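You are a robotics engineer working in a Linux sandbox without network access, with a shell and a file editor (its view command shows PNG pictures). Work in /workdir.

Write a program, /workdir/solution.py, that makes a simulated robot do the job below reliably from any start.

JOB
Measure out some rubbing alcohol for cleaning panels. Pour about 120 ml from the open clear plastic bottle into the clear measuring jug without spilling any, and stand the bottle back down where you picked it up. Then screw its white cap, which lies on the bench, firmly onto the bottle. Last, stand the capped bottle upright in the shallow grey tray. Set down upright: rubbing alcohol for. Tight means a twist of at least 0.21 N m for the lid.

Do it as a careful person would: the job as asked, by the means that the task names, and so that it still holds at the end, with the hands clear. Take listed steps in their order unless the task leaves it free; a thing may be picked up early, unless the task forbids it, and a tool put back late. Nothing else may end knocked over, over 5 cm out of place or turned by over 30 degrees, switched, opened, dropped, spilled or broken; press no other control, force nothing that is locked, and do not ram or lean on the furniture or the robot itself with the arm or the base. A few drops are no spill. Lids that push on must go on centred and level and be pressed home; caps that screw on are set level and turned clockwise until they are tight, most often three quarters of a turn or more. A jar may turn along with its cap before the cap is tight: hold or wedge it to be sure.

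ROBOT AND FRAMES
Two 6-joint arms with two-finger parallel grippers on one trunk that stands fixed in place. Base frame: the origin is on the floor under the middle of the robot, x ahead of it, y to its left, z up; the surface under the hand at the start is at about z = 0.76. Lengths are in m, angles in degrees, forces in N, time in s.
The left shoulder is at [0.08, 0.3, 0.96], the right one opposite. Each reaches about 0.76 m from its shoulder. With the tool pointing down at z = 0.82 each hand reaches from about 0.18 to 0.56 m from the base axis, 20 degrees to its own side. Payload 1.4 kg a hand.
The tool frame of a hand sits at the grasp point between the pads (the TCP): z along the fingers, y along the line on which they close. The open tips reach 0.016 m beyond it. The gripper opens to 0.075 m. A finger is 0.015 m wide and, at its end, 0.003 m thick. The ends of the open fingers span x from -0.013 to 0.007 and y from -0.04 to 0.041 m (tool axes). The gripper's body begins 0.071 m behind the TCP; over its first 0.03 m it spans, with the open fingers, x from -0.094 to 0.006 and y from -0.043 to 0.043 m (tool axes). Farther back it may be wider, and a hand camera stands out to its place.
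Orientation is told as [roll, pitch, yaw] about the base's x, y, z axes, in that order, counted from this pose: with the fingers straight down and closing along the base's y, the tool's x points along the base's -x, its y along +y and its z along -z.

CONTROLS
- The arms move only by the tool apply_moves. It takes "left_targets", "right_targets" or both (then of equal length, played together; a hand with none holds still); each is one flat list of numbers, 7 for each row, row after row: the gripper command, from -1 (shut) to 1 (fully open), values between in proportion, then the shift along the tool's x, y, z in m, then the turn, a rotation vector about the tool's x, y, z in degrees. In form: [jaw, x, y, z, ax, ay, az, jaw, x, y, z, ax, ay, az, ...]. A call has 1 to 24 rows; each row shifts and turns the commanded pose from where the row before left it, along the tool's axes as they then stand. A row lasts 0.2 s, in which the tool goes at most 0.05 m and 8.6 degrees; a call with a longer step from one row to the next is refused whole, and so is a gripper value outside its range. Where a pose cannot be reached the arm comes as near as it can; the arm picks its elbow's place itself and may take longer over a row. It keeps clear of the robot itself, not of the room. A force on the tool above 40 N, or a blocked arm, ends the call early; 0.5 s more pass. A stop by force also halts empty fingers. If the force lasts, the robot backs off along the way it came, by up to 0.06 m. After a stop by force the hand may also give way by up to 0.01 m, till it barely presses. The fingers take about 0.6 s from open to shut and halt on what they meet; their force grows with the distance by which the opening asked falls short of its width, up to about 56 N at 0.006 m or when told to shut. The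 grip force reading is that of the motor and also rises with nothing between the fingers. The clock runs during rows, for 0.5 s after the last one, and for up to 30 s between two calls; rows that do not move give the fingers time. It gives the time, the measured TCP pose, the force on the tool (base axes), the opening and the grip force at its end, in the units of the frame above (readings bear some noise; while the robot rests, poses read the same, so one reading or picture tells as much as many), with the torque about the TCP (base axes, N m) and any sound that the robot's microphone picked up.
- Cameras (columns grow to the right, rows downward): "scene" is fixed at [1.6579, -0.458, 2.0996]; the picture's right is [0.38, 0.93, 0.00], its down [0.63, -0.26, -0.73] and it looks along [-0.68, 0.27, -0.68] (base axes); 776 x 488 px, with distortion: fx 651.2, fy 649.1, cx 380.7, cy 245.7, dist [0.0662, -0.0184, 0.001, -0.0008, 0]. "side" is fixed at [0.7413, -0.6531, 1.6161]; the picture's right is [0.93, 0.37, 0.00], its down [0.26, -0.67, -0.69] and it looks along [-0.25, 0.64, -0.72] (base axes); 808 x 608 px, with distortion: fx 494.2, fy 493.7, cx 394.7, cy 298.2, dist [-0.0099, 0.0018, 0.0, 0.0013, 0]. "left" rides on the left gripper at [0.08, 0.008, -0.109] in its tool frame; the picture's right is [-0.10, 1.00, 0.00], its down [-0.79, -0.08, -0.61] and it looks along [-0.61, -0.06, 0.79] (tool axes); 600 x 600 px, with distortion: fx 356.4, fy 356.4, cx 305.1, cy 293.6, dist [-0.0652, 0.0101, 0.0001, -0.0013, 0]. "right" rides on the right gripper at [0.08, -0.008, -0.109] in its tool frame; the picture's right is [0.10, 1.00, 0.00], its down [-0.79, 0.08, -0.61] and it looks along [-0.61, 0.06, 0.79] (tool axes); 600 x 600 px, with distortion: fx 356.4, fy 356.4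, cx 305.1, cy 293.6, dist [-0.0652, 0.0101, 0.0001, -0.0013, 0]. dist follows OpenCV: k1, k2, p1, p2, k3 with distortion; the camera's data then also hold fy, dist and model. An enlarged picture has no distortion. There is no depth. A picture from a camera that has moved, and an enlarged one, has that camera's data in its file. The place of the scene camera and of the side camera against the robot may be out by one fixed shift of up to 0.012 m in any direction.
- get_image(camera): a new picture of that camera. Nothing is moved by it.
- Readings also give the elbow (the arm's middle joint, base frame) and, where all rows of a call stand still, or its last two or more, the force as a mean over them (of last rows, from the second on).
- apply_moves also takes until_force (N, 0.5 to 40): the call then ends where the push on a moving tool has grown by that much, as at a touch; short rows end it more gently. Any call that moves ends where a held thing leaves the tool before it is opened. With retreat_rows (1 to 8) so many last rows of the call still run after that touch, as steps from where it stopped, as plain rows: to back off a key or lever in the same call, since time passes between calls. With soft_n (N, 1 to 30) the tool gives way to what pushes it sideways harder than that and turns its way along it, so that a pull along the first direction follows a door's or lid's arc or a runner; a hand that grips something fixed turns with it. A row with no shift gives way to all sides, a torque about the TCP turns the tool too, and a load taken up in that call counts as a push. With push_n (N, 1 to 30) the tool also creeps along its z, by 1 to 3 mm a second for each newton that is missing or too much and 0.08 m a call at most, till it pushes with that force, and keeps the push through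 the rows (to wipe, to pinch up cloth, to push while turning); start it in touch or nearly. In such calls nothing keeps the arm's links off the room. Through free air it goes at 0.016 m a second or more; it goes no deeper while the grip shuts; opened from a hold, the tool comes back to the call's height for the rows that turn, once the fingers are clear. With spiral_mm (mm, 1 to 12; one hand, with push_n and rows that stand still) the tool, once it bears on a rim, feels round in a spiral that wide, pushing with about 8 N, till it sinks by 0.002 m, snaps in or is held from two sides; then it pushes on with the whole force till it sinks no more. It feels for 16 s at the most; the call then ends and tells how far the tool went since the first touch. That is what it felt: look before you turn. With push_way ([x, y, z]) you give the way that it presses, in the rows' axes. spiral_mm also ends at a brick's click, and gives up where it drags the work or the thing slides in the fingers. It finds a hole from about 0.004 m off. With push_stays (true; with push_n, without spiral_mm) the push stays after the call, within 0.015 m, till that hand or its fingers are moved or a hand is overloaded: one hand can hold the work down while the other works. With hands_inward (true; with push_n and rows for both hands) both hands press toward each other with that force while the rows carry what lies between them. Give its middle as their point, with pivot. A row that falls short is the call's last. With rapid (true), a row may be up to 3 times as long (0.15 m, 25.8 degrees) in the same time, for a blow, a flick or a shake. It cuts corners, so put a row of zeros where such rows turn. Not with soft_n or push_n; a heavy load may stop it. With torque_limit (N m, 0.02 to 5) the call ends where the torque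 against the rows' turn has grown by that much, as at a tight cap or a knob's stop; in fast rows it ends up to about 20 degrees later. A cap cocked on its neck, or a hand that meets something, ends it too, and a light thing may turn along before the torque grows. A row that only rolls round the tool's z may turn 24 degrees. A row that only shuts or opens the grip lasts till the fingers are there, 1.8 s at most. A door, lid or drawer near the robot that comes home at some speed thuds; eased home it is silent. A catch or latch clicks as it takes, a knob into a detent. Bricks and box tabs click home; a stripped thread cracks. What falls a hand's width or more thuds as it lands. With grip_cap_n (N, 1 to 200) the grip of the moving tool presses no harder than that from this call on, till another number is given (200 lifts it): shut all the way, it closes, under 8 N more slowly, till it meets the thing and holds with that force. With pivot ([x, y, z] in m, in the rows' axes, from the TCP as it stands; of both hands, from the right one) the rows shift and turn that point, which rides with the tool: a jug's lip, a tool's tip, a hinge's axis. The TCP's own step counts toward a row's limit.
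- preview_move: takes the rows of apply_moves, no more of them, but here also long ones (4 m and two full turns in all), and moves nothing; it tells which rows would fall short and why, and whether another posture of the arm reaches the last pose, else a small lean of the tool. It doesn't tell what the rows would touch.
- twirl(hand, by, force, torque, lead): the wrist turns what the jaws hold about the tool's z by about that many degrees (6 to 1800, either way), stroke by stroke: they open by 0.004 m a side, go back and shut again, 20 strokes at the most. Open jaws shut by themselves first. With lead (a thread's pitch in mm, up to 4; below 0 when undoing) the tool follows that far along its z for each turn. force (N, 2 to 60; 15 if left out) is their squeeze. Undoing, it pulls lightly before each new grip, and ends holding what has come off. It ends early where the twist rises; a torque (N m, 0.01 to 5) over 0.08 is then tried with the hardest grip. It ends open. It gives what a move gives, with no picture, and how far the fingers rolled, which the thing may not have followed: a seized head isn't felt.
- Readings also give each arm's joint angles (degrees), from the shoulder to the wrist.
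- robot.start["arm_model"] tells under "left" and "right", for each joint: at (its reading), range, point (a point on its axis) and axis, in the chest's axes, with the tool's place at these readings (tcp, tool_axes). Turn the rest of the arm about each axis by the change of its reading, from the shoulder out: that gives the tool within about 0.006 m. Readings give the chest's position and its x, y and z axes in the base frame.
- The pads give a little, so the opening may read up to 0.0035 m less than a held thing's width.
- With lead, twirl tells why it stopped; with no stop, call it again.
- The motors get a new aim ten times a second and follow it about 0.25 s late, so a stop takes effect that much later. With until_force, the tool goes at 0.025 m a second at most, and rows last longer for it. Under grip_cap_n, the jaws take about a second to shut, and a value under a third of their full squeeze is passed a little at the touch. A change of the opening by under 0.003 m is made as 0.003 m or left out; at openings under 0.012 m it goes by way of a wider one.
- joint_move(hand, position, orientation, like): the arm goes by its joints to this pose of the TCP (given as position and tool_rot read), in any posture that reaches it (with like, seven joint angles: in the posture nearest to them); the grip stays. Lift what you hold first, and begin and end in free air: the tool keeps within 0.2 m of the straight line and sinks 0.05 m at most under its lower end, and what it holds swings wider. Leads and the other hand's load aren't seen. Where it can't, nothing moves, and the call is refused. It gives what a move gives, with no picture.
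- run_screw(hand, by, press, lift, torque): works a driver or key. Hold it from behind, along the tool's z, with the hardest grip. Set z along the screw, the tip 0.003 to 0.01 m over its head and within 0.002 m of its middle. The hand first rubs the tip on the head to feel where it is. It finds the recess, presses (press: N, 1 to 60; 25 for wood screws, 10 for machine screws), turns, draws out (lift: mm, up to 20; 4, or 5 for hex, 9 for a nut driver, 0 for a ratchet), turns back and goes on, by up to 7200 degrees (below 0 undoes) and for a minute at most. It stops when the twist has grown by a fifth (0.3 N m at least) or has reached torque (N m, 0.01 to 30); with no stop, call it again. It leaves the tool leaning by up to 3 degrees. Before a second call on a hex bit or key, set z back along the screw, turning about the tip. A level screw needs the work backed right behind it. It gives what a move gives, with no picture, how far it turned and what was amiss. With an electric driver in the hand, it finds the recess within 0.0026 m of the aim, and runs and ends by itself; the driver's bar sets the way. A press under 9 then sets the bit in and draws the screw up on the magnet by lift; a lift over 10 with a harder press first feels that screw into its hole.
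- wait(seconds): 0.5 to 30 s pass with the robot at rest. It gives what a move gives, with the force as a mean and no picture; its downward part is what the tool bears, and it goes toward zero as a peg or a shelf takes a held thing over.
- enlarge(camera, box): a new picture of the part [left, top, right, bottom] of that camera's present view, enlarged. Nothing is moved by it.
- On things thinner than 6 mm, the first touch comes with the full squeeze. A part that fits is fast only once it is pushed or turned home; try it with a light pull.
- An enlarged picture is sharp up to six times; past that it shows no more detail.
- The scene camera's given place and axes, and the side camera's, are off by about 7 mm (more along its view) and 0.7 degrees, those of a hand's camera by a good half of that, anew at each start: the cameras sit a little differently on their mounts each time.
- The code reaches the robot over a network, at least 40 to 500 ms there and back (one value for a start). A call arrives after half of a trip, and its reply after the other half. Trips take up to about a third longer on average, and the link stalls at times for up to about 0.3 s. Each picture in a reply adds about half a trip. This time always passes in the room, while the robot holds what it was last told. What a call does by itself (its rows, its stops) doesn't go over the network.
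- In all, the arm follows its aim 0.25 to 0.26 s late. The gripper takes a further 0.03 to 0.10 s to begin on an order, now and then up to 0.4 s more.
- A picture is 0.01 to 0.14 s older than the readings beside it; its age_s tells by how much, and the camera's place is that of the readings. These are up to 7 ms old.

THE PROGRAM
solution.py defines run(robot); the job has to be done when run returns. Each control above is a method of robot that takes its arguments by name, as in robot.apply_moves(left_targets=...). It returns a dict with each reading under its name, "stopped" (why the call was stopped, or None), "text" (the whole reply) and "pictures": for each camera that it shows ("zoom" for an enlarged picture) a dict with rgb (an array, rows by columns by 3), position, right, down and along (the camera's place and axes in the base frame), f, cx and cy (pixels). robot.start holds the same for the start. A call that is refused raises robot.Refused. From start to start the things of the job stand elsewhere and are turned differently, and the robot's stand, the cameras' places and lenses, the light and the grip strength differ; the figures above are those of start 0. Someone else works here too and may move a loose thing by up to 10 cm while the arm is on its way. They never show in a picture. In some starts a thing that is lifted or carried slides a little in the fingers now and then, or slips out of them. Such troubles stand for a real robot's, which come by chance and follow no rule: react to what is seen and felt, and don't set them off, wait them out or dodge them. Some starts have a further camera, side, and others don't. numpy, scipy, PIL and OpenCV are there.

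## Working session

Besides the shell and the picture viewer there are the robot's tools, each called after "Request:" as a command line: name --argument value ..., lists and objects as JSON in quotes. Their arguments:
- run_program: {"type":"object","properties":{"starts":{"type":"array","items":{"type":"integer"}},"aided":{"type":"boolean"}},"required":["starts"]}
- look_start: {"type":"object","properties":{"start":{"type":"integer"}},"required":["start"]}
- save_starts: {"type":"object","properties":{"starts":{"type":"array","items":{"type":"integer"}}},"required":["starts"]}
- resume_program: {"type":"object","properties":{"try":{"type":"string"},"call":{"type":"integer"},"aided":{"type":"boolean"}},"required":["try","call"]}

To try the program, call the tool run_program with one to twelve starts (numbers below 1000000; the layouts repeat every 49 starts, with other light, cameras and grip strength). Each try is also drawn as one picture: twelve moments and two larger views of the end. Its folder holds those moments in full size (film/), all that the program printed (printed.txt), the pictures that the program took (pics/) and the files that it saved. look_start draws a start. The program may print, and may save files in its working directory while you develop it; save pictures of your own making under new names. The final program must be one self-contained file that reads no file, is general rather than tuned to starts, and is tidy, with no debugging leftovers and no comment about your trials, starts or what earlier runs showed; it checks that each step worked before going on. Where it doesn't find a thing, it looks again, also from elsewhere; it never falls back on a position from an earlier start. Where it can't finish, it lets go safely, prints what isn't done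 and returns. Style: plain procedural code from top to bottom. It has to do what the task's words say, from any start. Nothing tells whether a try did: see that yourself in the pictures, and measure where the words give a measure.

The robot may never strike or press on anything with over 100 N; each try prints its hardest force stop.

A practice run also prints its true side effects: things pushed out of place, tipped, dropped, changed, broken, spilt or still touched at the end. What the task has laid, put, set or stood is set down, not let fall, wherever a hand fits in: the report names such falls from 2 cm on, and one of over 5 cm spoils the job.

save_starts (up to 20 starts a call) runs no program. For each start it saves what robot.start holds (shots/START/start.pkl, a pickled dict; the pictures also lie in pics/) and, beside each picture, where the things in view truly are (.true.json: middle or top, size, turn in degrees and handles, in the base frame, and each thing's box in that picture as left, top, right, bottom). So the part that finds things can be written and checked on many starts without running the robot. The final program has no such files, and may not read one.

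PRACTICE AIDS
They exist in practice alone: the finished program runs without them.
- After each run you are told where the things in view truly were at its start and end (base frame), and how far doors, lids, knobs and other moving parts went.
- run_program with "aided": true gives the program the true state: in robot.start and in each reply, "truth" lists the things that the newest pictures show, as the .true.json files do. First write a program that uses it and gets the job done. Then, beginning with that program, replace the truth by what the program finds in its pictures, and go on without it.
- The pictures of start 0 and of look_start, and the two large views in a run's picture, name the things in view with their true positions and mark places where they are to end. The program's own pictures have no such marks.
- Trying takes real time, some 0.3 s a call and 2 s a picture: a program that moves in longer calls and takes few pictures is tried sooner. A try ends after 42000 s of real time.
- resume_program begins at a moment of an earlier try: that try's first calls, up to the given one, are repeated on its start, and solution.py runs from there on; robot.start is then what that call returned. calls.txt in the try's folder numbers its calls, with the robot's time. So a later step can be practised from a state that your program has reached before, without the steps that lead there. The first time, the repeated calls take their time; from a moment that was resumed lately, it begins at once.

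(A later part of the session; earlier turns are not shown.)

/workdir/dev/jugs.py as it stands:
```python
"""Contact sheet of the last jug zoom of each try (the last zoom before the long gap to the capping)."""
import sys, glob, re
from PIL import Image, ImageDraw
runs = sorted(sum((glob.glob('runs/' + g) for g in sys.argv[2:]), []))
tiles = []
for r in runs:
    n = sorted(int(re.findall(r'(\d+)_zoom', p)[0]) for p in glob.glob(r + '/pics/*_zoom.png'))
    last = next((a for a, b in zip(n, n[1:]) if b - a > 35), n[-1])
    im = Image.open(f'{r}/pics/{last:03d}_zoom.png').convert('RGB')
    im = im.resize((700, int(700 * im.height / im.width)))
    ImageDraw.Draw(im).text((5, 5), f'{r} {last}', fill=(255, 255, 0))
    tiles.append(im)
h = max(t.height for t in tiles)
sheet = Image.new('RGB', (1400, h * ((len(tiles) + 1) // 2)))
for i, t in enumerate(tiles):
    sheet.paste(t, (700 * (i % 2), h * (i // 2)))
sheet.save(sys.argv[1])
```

View /tmp/a.png

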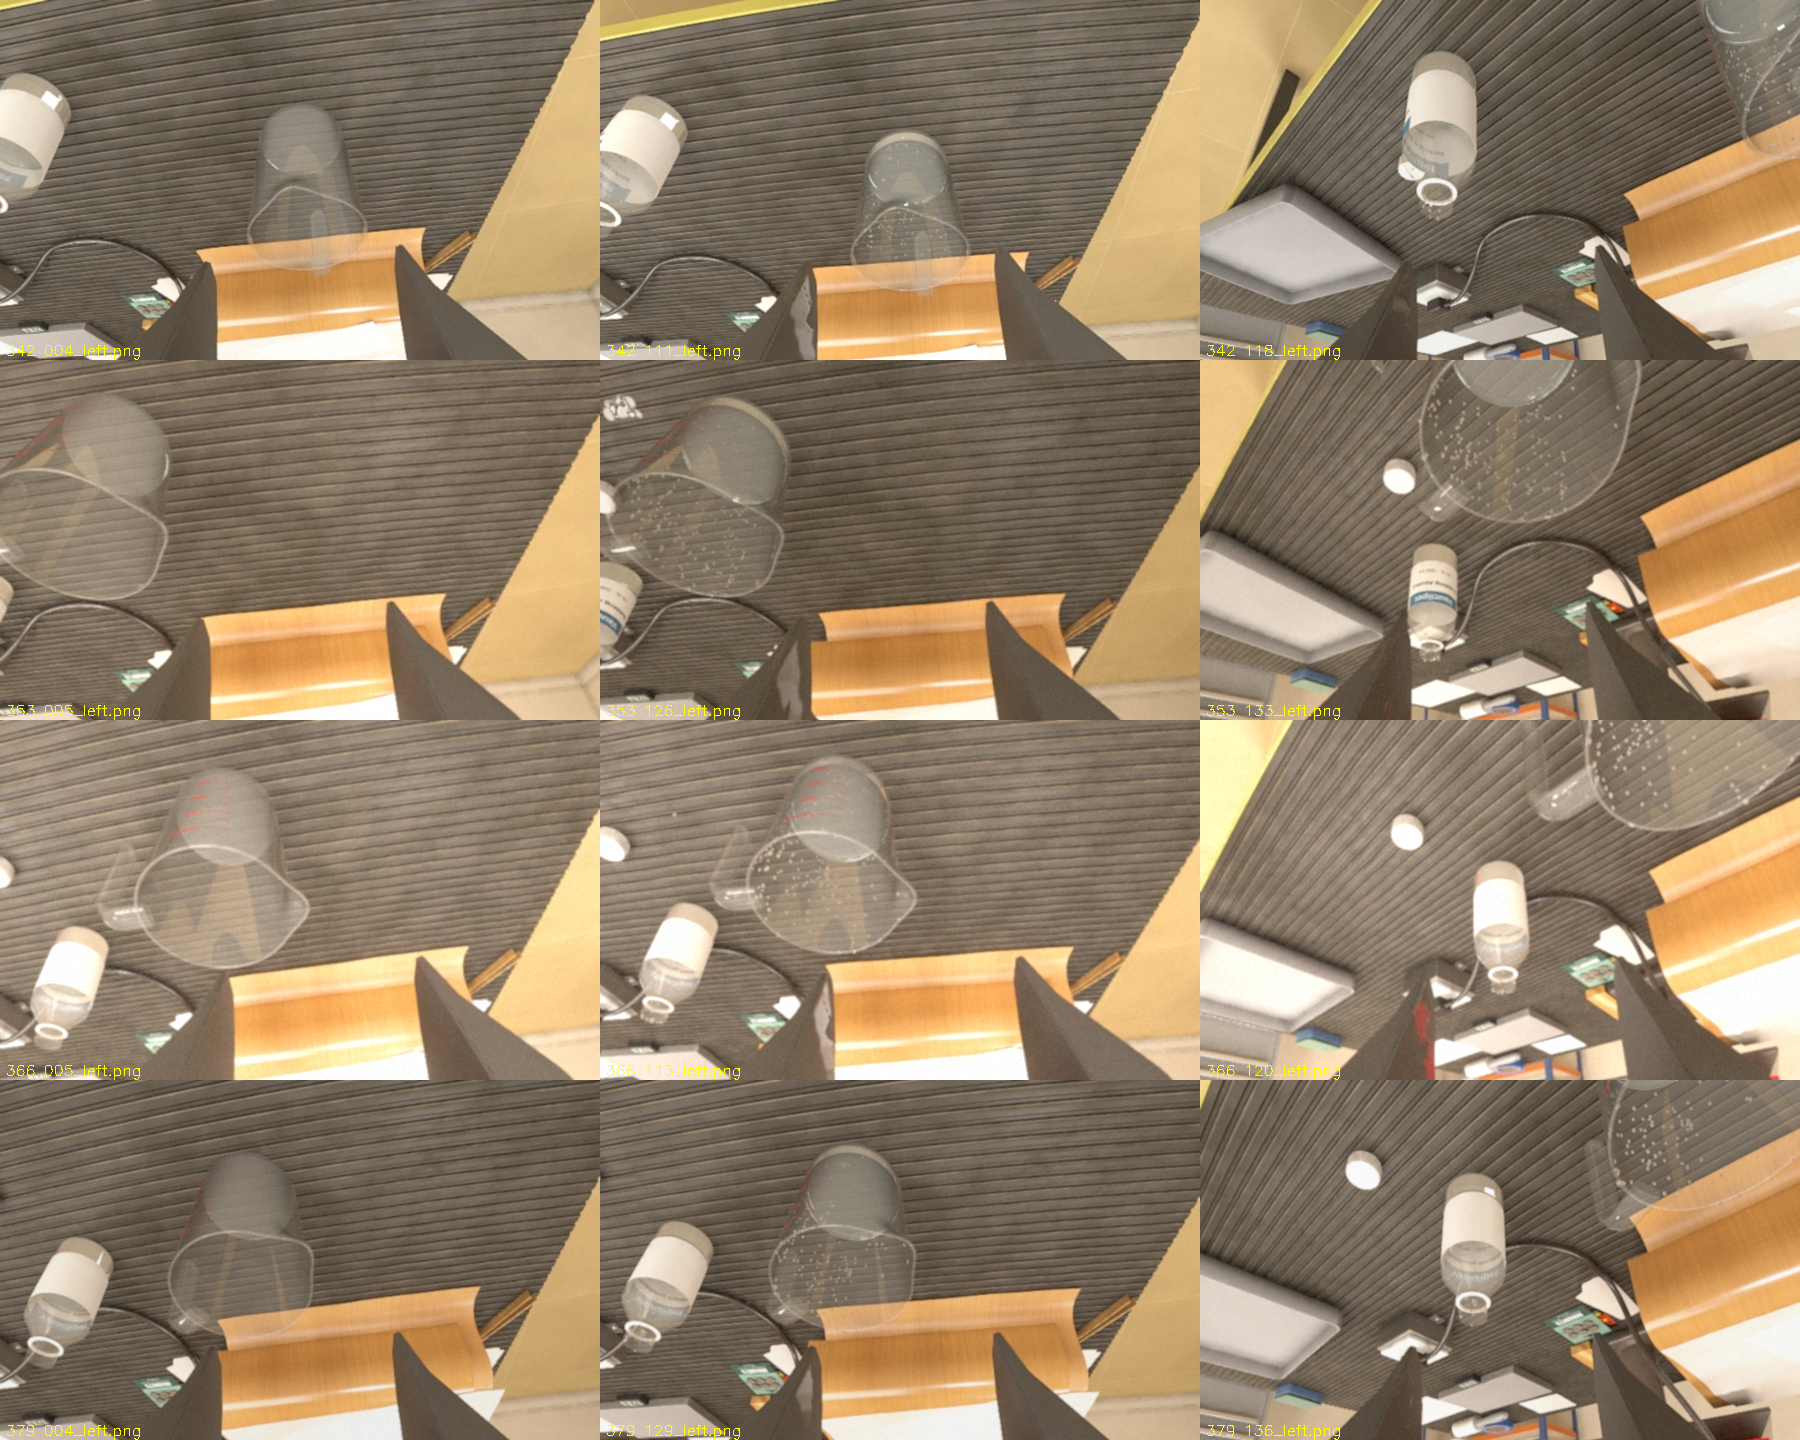

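View /tmp/b.png

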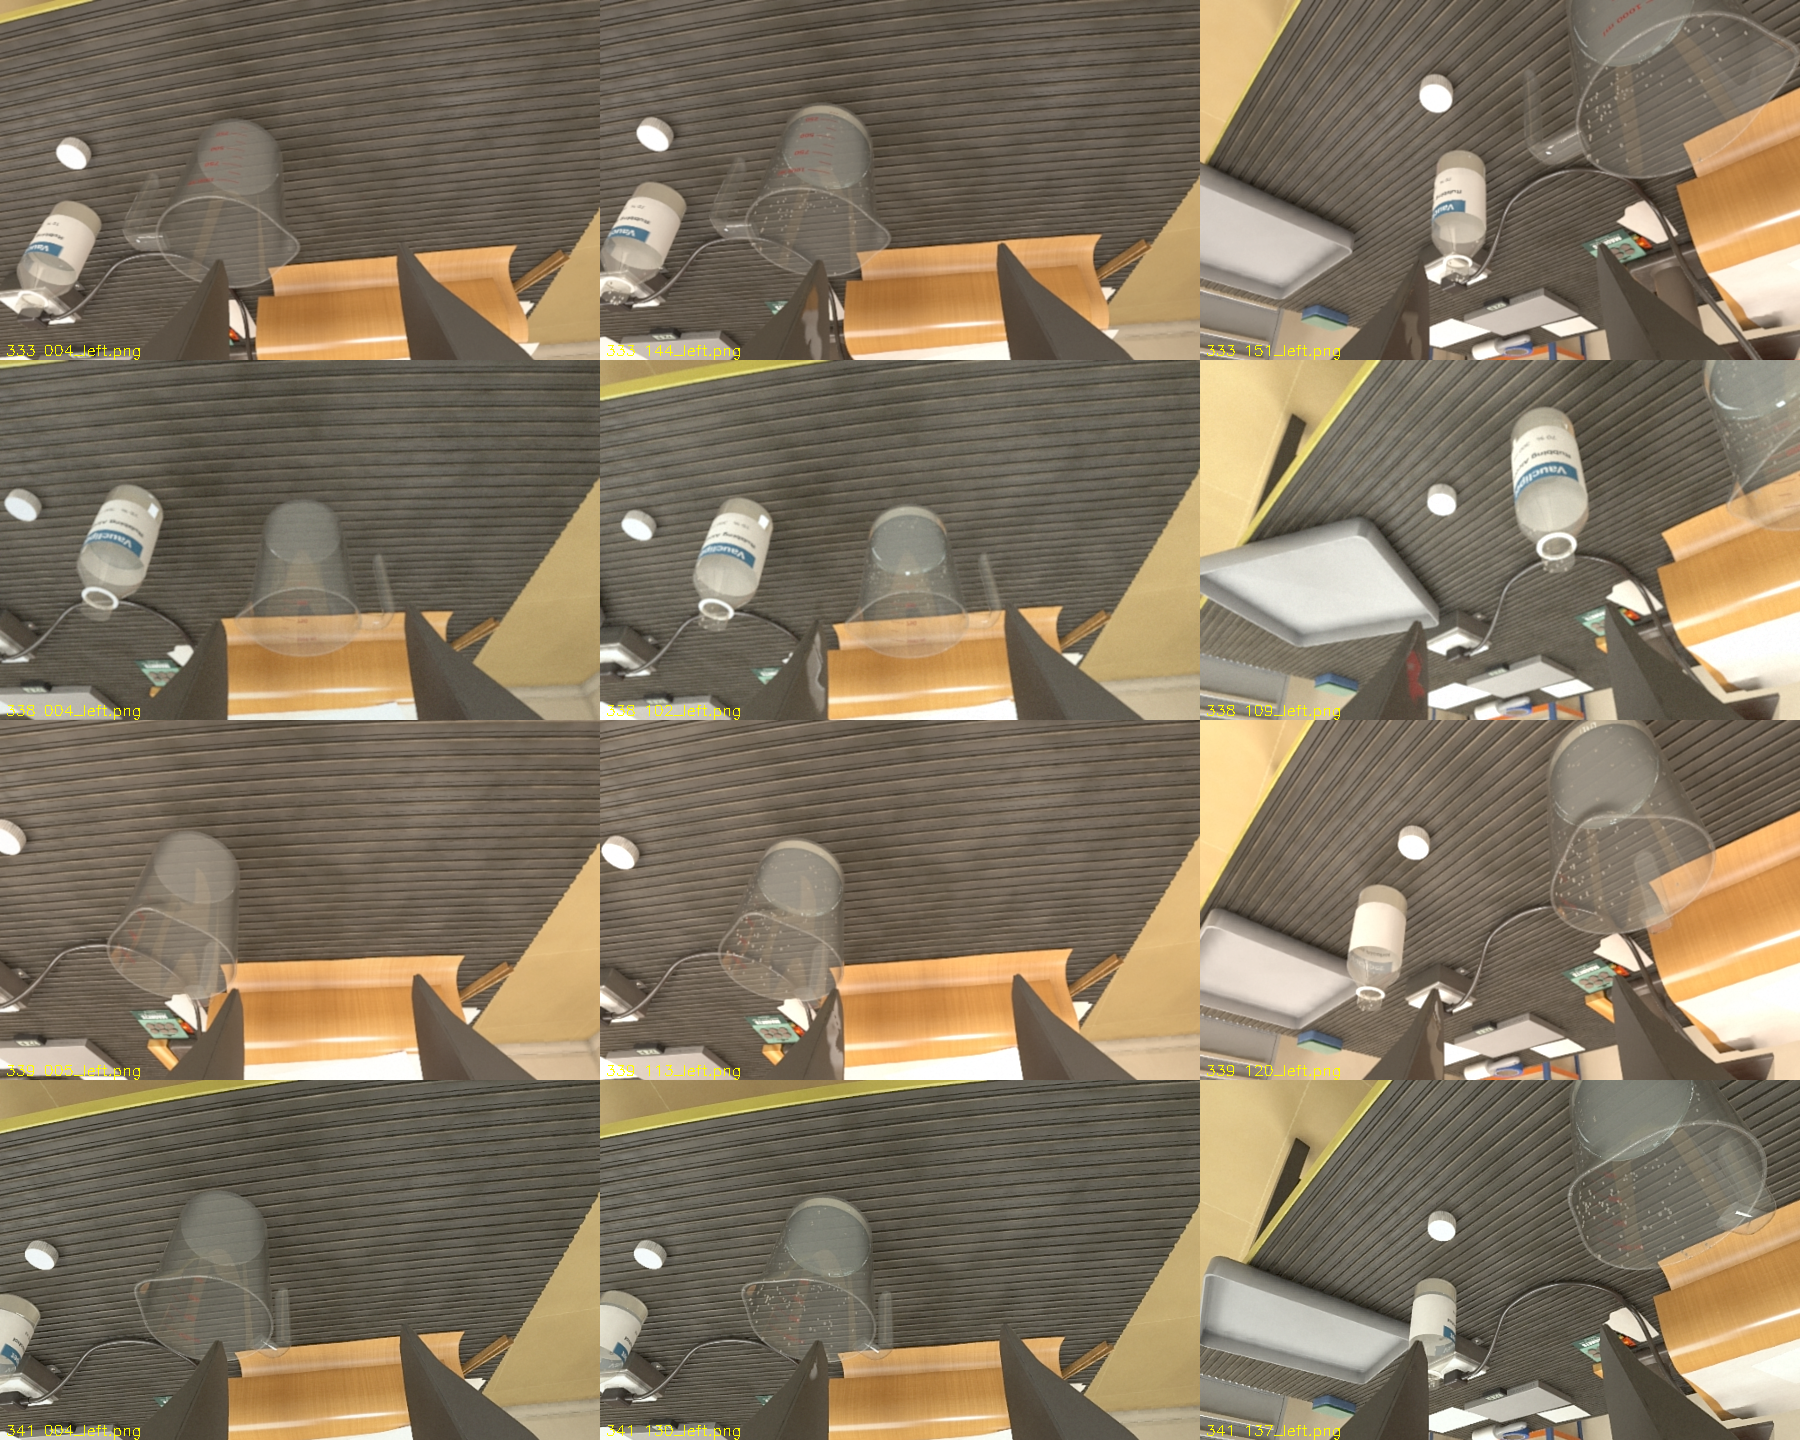

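Request:
run_program --starts '[404,417,428,456]'

```text
start 404: the program ran to its end; ended at 660 s after 357 calls; force stops 0; side effects: none; picture: runs/052_start404/film.png
truly, at the start (base frame, m): rubbing alcohol bottle middle [0.532, -0.148, 0.839], turned -179.0 degrees; measuring jug middle [0.458, 0.123, 0.832], turned -105.0 degrees; tray for finished work top [0.481, -0.453, 0.764], turned -3.0 degrees; tray for finished work middle [0.481, -0.453, 0.777], turned -3.0 degrees; lid middle [0.48, -0.03, 0.768], turned -90.0 degrees; press plug middle [0.715, -0.25, 0.814], turned -180.0 degrees
truly, at the end (base frame, m): rubbing alcohol bottle middle [0.519, -0.459, 0.843], turned 138.0 degrees; measuring jug middle [0.458, 0.123, 0.832], turned -105.0 degrees; tray for finished work top [0.481, -0.453, 0.764], turned -3.0 degrees; lid middle [0.519, -0.459, 0.917], turned -116.0 degrees; tray for finished work middle [0.481, -0.453, 0.777], turned -3.0 degrees
About 117 ml are in the jug.
While standing the bottle in the tray: the bottle has slid down in the fingers.
The job is done.

start 417: the program ran to its end; ended at 534 s after 291 calls; force stops 0; side effects: none; picture: runs/052_start417/film.png
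truly, at the start (base frame, m): rubbing alcohol bottle middle [0.51, 0.039, 0.839], turned -71.0 degrees; measuring jug middle [0.482, 0.399, 0.832], turned -152.0 degrees; tray for finished work top [0.425, -0.295, 0.764], turned -176.0 degrees; tray for finished work middle [0.425, -0.295, 0.777], turned -176.0 degrees; lid middle [0.43, -0.08, 0.768], turned -90.0 degrees; press plug middle [0.665, -0.3, 0.814], turned -180.0 degrees; press cord middle [0.738, -0.016, 0.855]
truly, at the end (base frame, m): rubbing alcohol bottle middle [0.474, -0.295, 0.843], turned -119.0 degrees; measuring jug middle [0.482, 0.399, 0.832], turned -152.0 degrees; tray for finished work top [0.425, -0.295, 0.764], turned -176.0 degrees; lid middle [0.474, -0.295, 0.918], turned -57.0 degrees; tray for finished work middle [0.425, -0.295, 0.777], turned -176.0 degrees; press plug middle [0.665, -0.3, 0.814], turned -180.0 degrees
truly, parts that move: tongs arm turns from -6 (shut) to 0 (open) degrees: 0 at the start, 0 to 0 on the way, 0 at the end
About 117 ml are in the jug.
The job is done.

start 428: the program ran to its end; ended at 486 s after 255 calls; force stops 0; side effects: none; picture: runs/052_start428/film.png
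truly, at the start (base frame, m): rubbing alcohol bottle middle [0.478, 0.027, 0.839], turned 55.0 degrees; measuring jug middle [0.45, 0.229, 0.832], turned -60.0 degrees; tray for finished work top [0.385, -0.437, 0.764], turned -87.0 degrees; tray for finished work middle [0.385, -0.437, 0.777], turned -87.0 degrees; press plug middle [0.615, -0.25, 0.814], turned -180.0 degrees; lid middle [0.38, -0.03, 0.768], turned -90.0 degrees; press cord middle [0.688, 0.034, 0.855]
truly, at the end (base frame, m): rubbing alcohol bottle middle [0.407, -0.472, 0.843], turned -41.0 degrees; measuring jug middle [0.45, 0.229, 0.832], turned -60.0 degrees; tray for finished work top [0.385, -0.437, 0.764], turned -87.0 degrees; lid middle [0.407, -0.472, 0.918], turned -121.0 degrees; tray for finished work middle [0.385, -0.437, 0.777], turned -87.0 degrees; press plug middle [0.615, -0.25, 0.814], turned -180.0 degrees
truly, parts that move: tongs arm turns from -6 (shut) to 0 (open) degrees: 0 at the start, 0 to 0 on the way, 0 at the end; breaker reset button slides from 0 (shut) to 4 (open) mm: -0 at the start, -0 to -0 on the way, -0 at the end
About 122 ml are in the jug.
The job is done.

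start 456: the program ran to its end; ended at 238 s after 154 calls; force stops 0; side effects: alcohol bottle is still touched; alcohol bottle/cap is still touched; picture: runs/052_start456/film.png
truly, at the start (base frame, m): rubbing alcohol bottle middle [0.529, 0.07, 0.839], turned 25.0 degrees; measuring jug middle [0.495, 0.401, 0.832], turned -107.0 degrees; tray for finished work top [0.431, -0.169, 0.764], turned 92.0 degrees; tray for finished work middle [0.431, -0.169, 0.777], turned 92.0 degrees; press plug middle [0.665, -0.2, 0.814], turned -180.0 degrees; lid middle [0.43, 0.02, 0.768], turned -90.0 degrees; press cord middle [0.738, 0.084, 0.855]; sponge middle [0.65, -0.66, 0.776]
truly, at the end (base frame, m): rubbing alcohol bottle middle [0.523, 0.066, 0.848], turned 24.0 degrees; measuring jug middle [0.495, 0.401, 0.832], turned -107.0 degrees; tray for finished work top [0.431, -0.169, 0.764], turned 92.0 degrees; lid middle [0.317, 0.356, 1.072], turned -45.0 degrees; press cord middle [0.738, 0.084, 0.855]; tray for finished work middle [0.431, -0.169, 0.777], turned 92.0 degrees; press plug middle [0.665, -0.2, 0.814], turned -180.0 degrees; torn paper scrap middle [0.819, 0.104, 0.76], its own corners [[0.748, 0.128, 0.76], [0.771, 0.064, 0.76], [0.883, 0.094, 0.76], [0.878, 0.132, 0.76]], 100% lying open; printed metal plaque middle [0.857, 0.056, 0.761], turned -88.0 degrees; magnet pack middle [0.85, 0.025, 0.765], turned -89.0 degrees
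truly, parts that move: breaker reset button slides from 0 (shut) to 4 (open) mm: -0 at the start, -0 to -0 on the way, -0 at the end; tongs arm turns from -6 (shut) to 0 (open) degrees: 0 at the start, 0 to 0 on the way, 0 at the end
About 117 ml are in the jug.
While screwing the cap on: the bottle has slid down in the fingers.
While screwing the cap on: the left hand has no room to set the cap down.
While screwing the cap on: the left hand has no room to set the cap down.
While screwing the cap on: the left hand has no room to set the cap down.
While screwing the cap on: the left hand has no room to set the cap down.
While screwing the cap on: the left hand has no room to set the cap down.
While screwing the cap on: the left hand has no room to set the cap down.
While screwing the cap on: the left hand has no room to set the cap down.
While clearing the hands: the left hand has no room to set the cap down.
Not done: screwing the cap on; standing the bottle in the tray.
```

View /workdir/runs/052_start456/film.png

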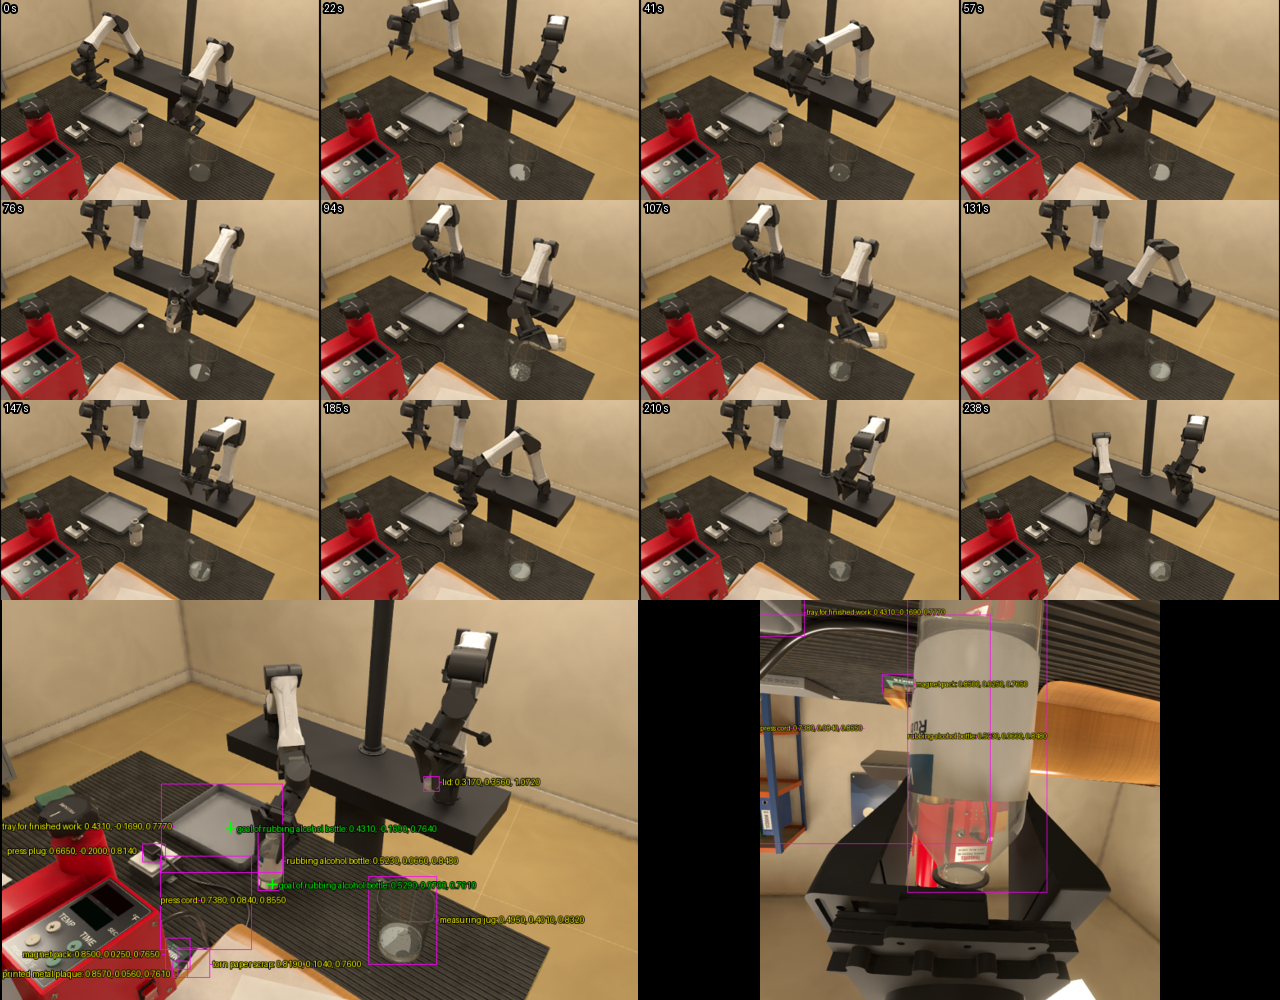

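```bash
cd /workdir && python3 dev/jugs.py /tmp/x.png '052_*'; tail -42 runs/052_start456/calls.txt | cut -c1-90; ls runs/052_start456/pics | grep png | tail -10 | tr '\n' ' '
```

```text
113 170.1 s get_image
114 173.1 s apply_moves
115 185.1 s apply_moves
116 185.1 s get_image
117 188.0 s apply_moves
118 189.8 s apply_moves
119 189.9 s enlarge
120 191.0 s apply_moves
121 191.8 s apply_moves
122 192.6 s apply_moves
123 194.2 s apply_moves
124 195.0 s apply_moves
125 195.8 s apply_moves
126 196.6 s apply_moves
127 196.7 s enlarge
128 197.9 s apply_moves
129 198.7 s apply_moves
130 199.4 s apply_moves
131 202.0 s apply_moves
132 203.4 s apply_moves
133 204.6 s apply_moves
134 204.7 s enlarge
135 210.5 s apply_moves
136 211.9 s apply_moves
137 215.2 s apply_moves
138 215.3 s get_image
139 217.2 s apply_moves
140 222.7 s apply_moves
141 223.7 s apply_moves
142 224.5 s apply_moves
143 225.5 s apply_moves
144 226.3 s apply_moves
145 226.3 s get_image
146 228.9 s apply_moves
147 229.9 s apply_moves
148 230.7 s apply_moves
149 231.5 s apply_moves
150 231.6 s get_image
151 234.3 s apply_moves
152 235.7 s apply_moves
153 237.8 s apply_moves
154 237.8 s get_image
```

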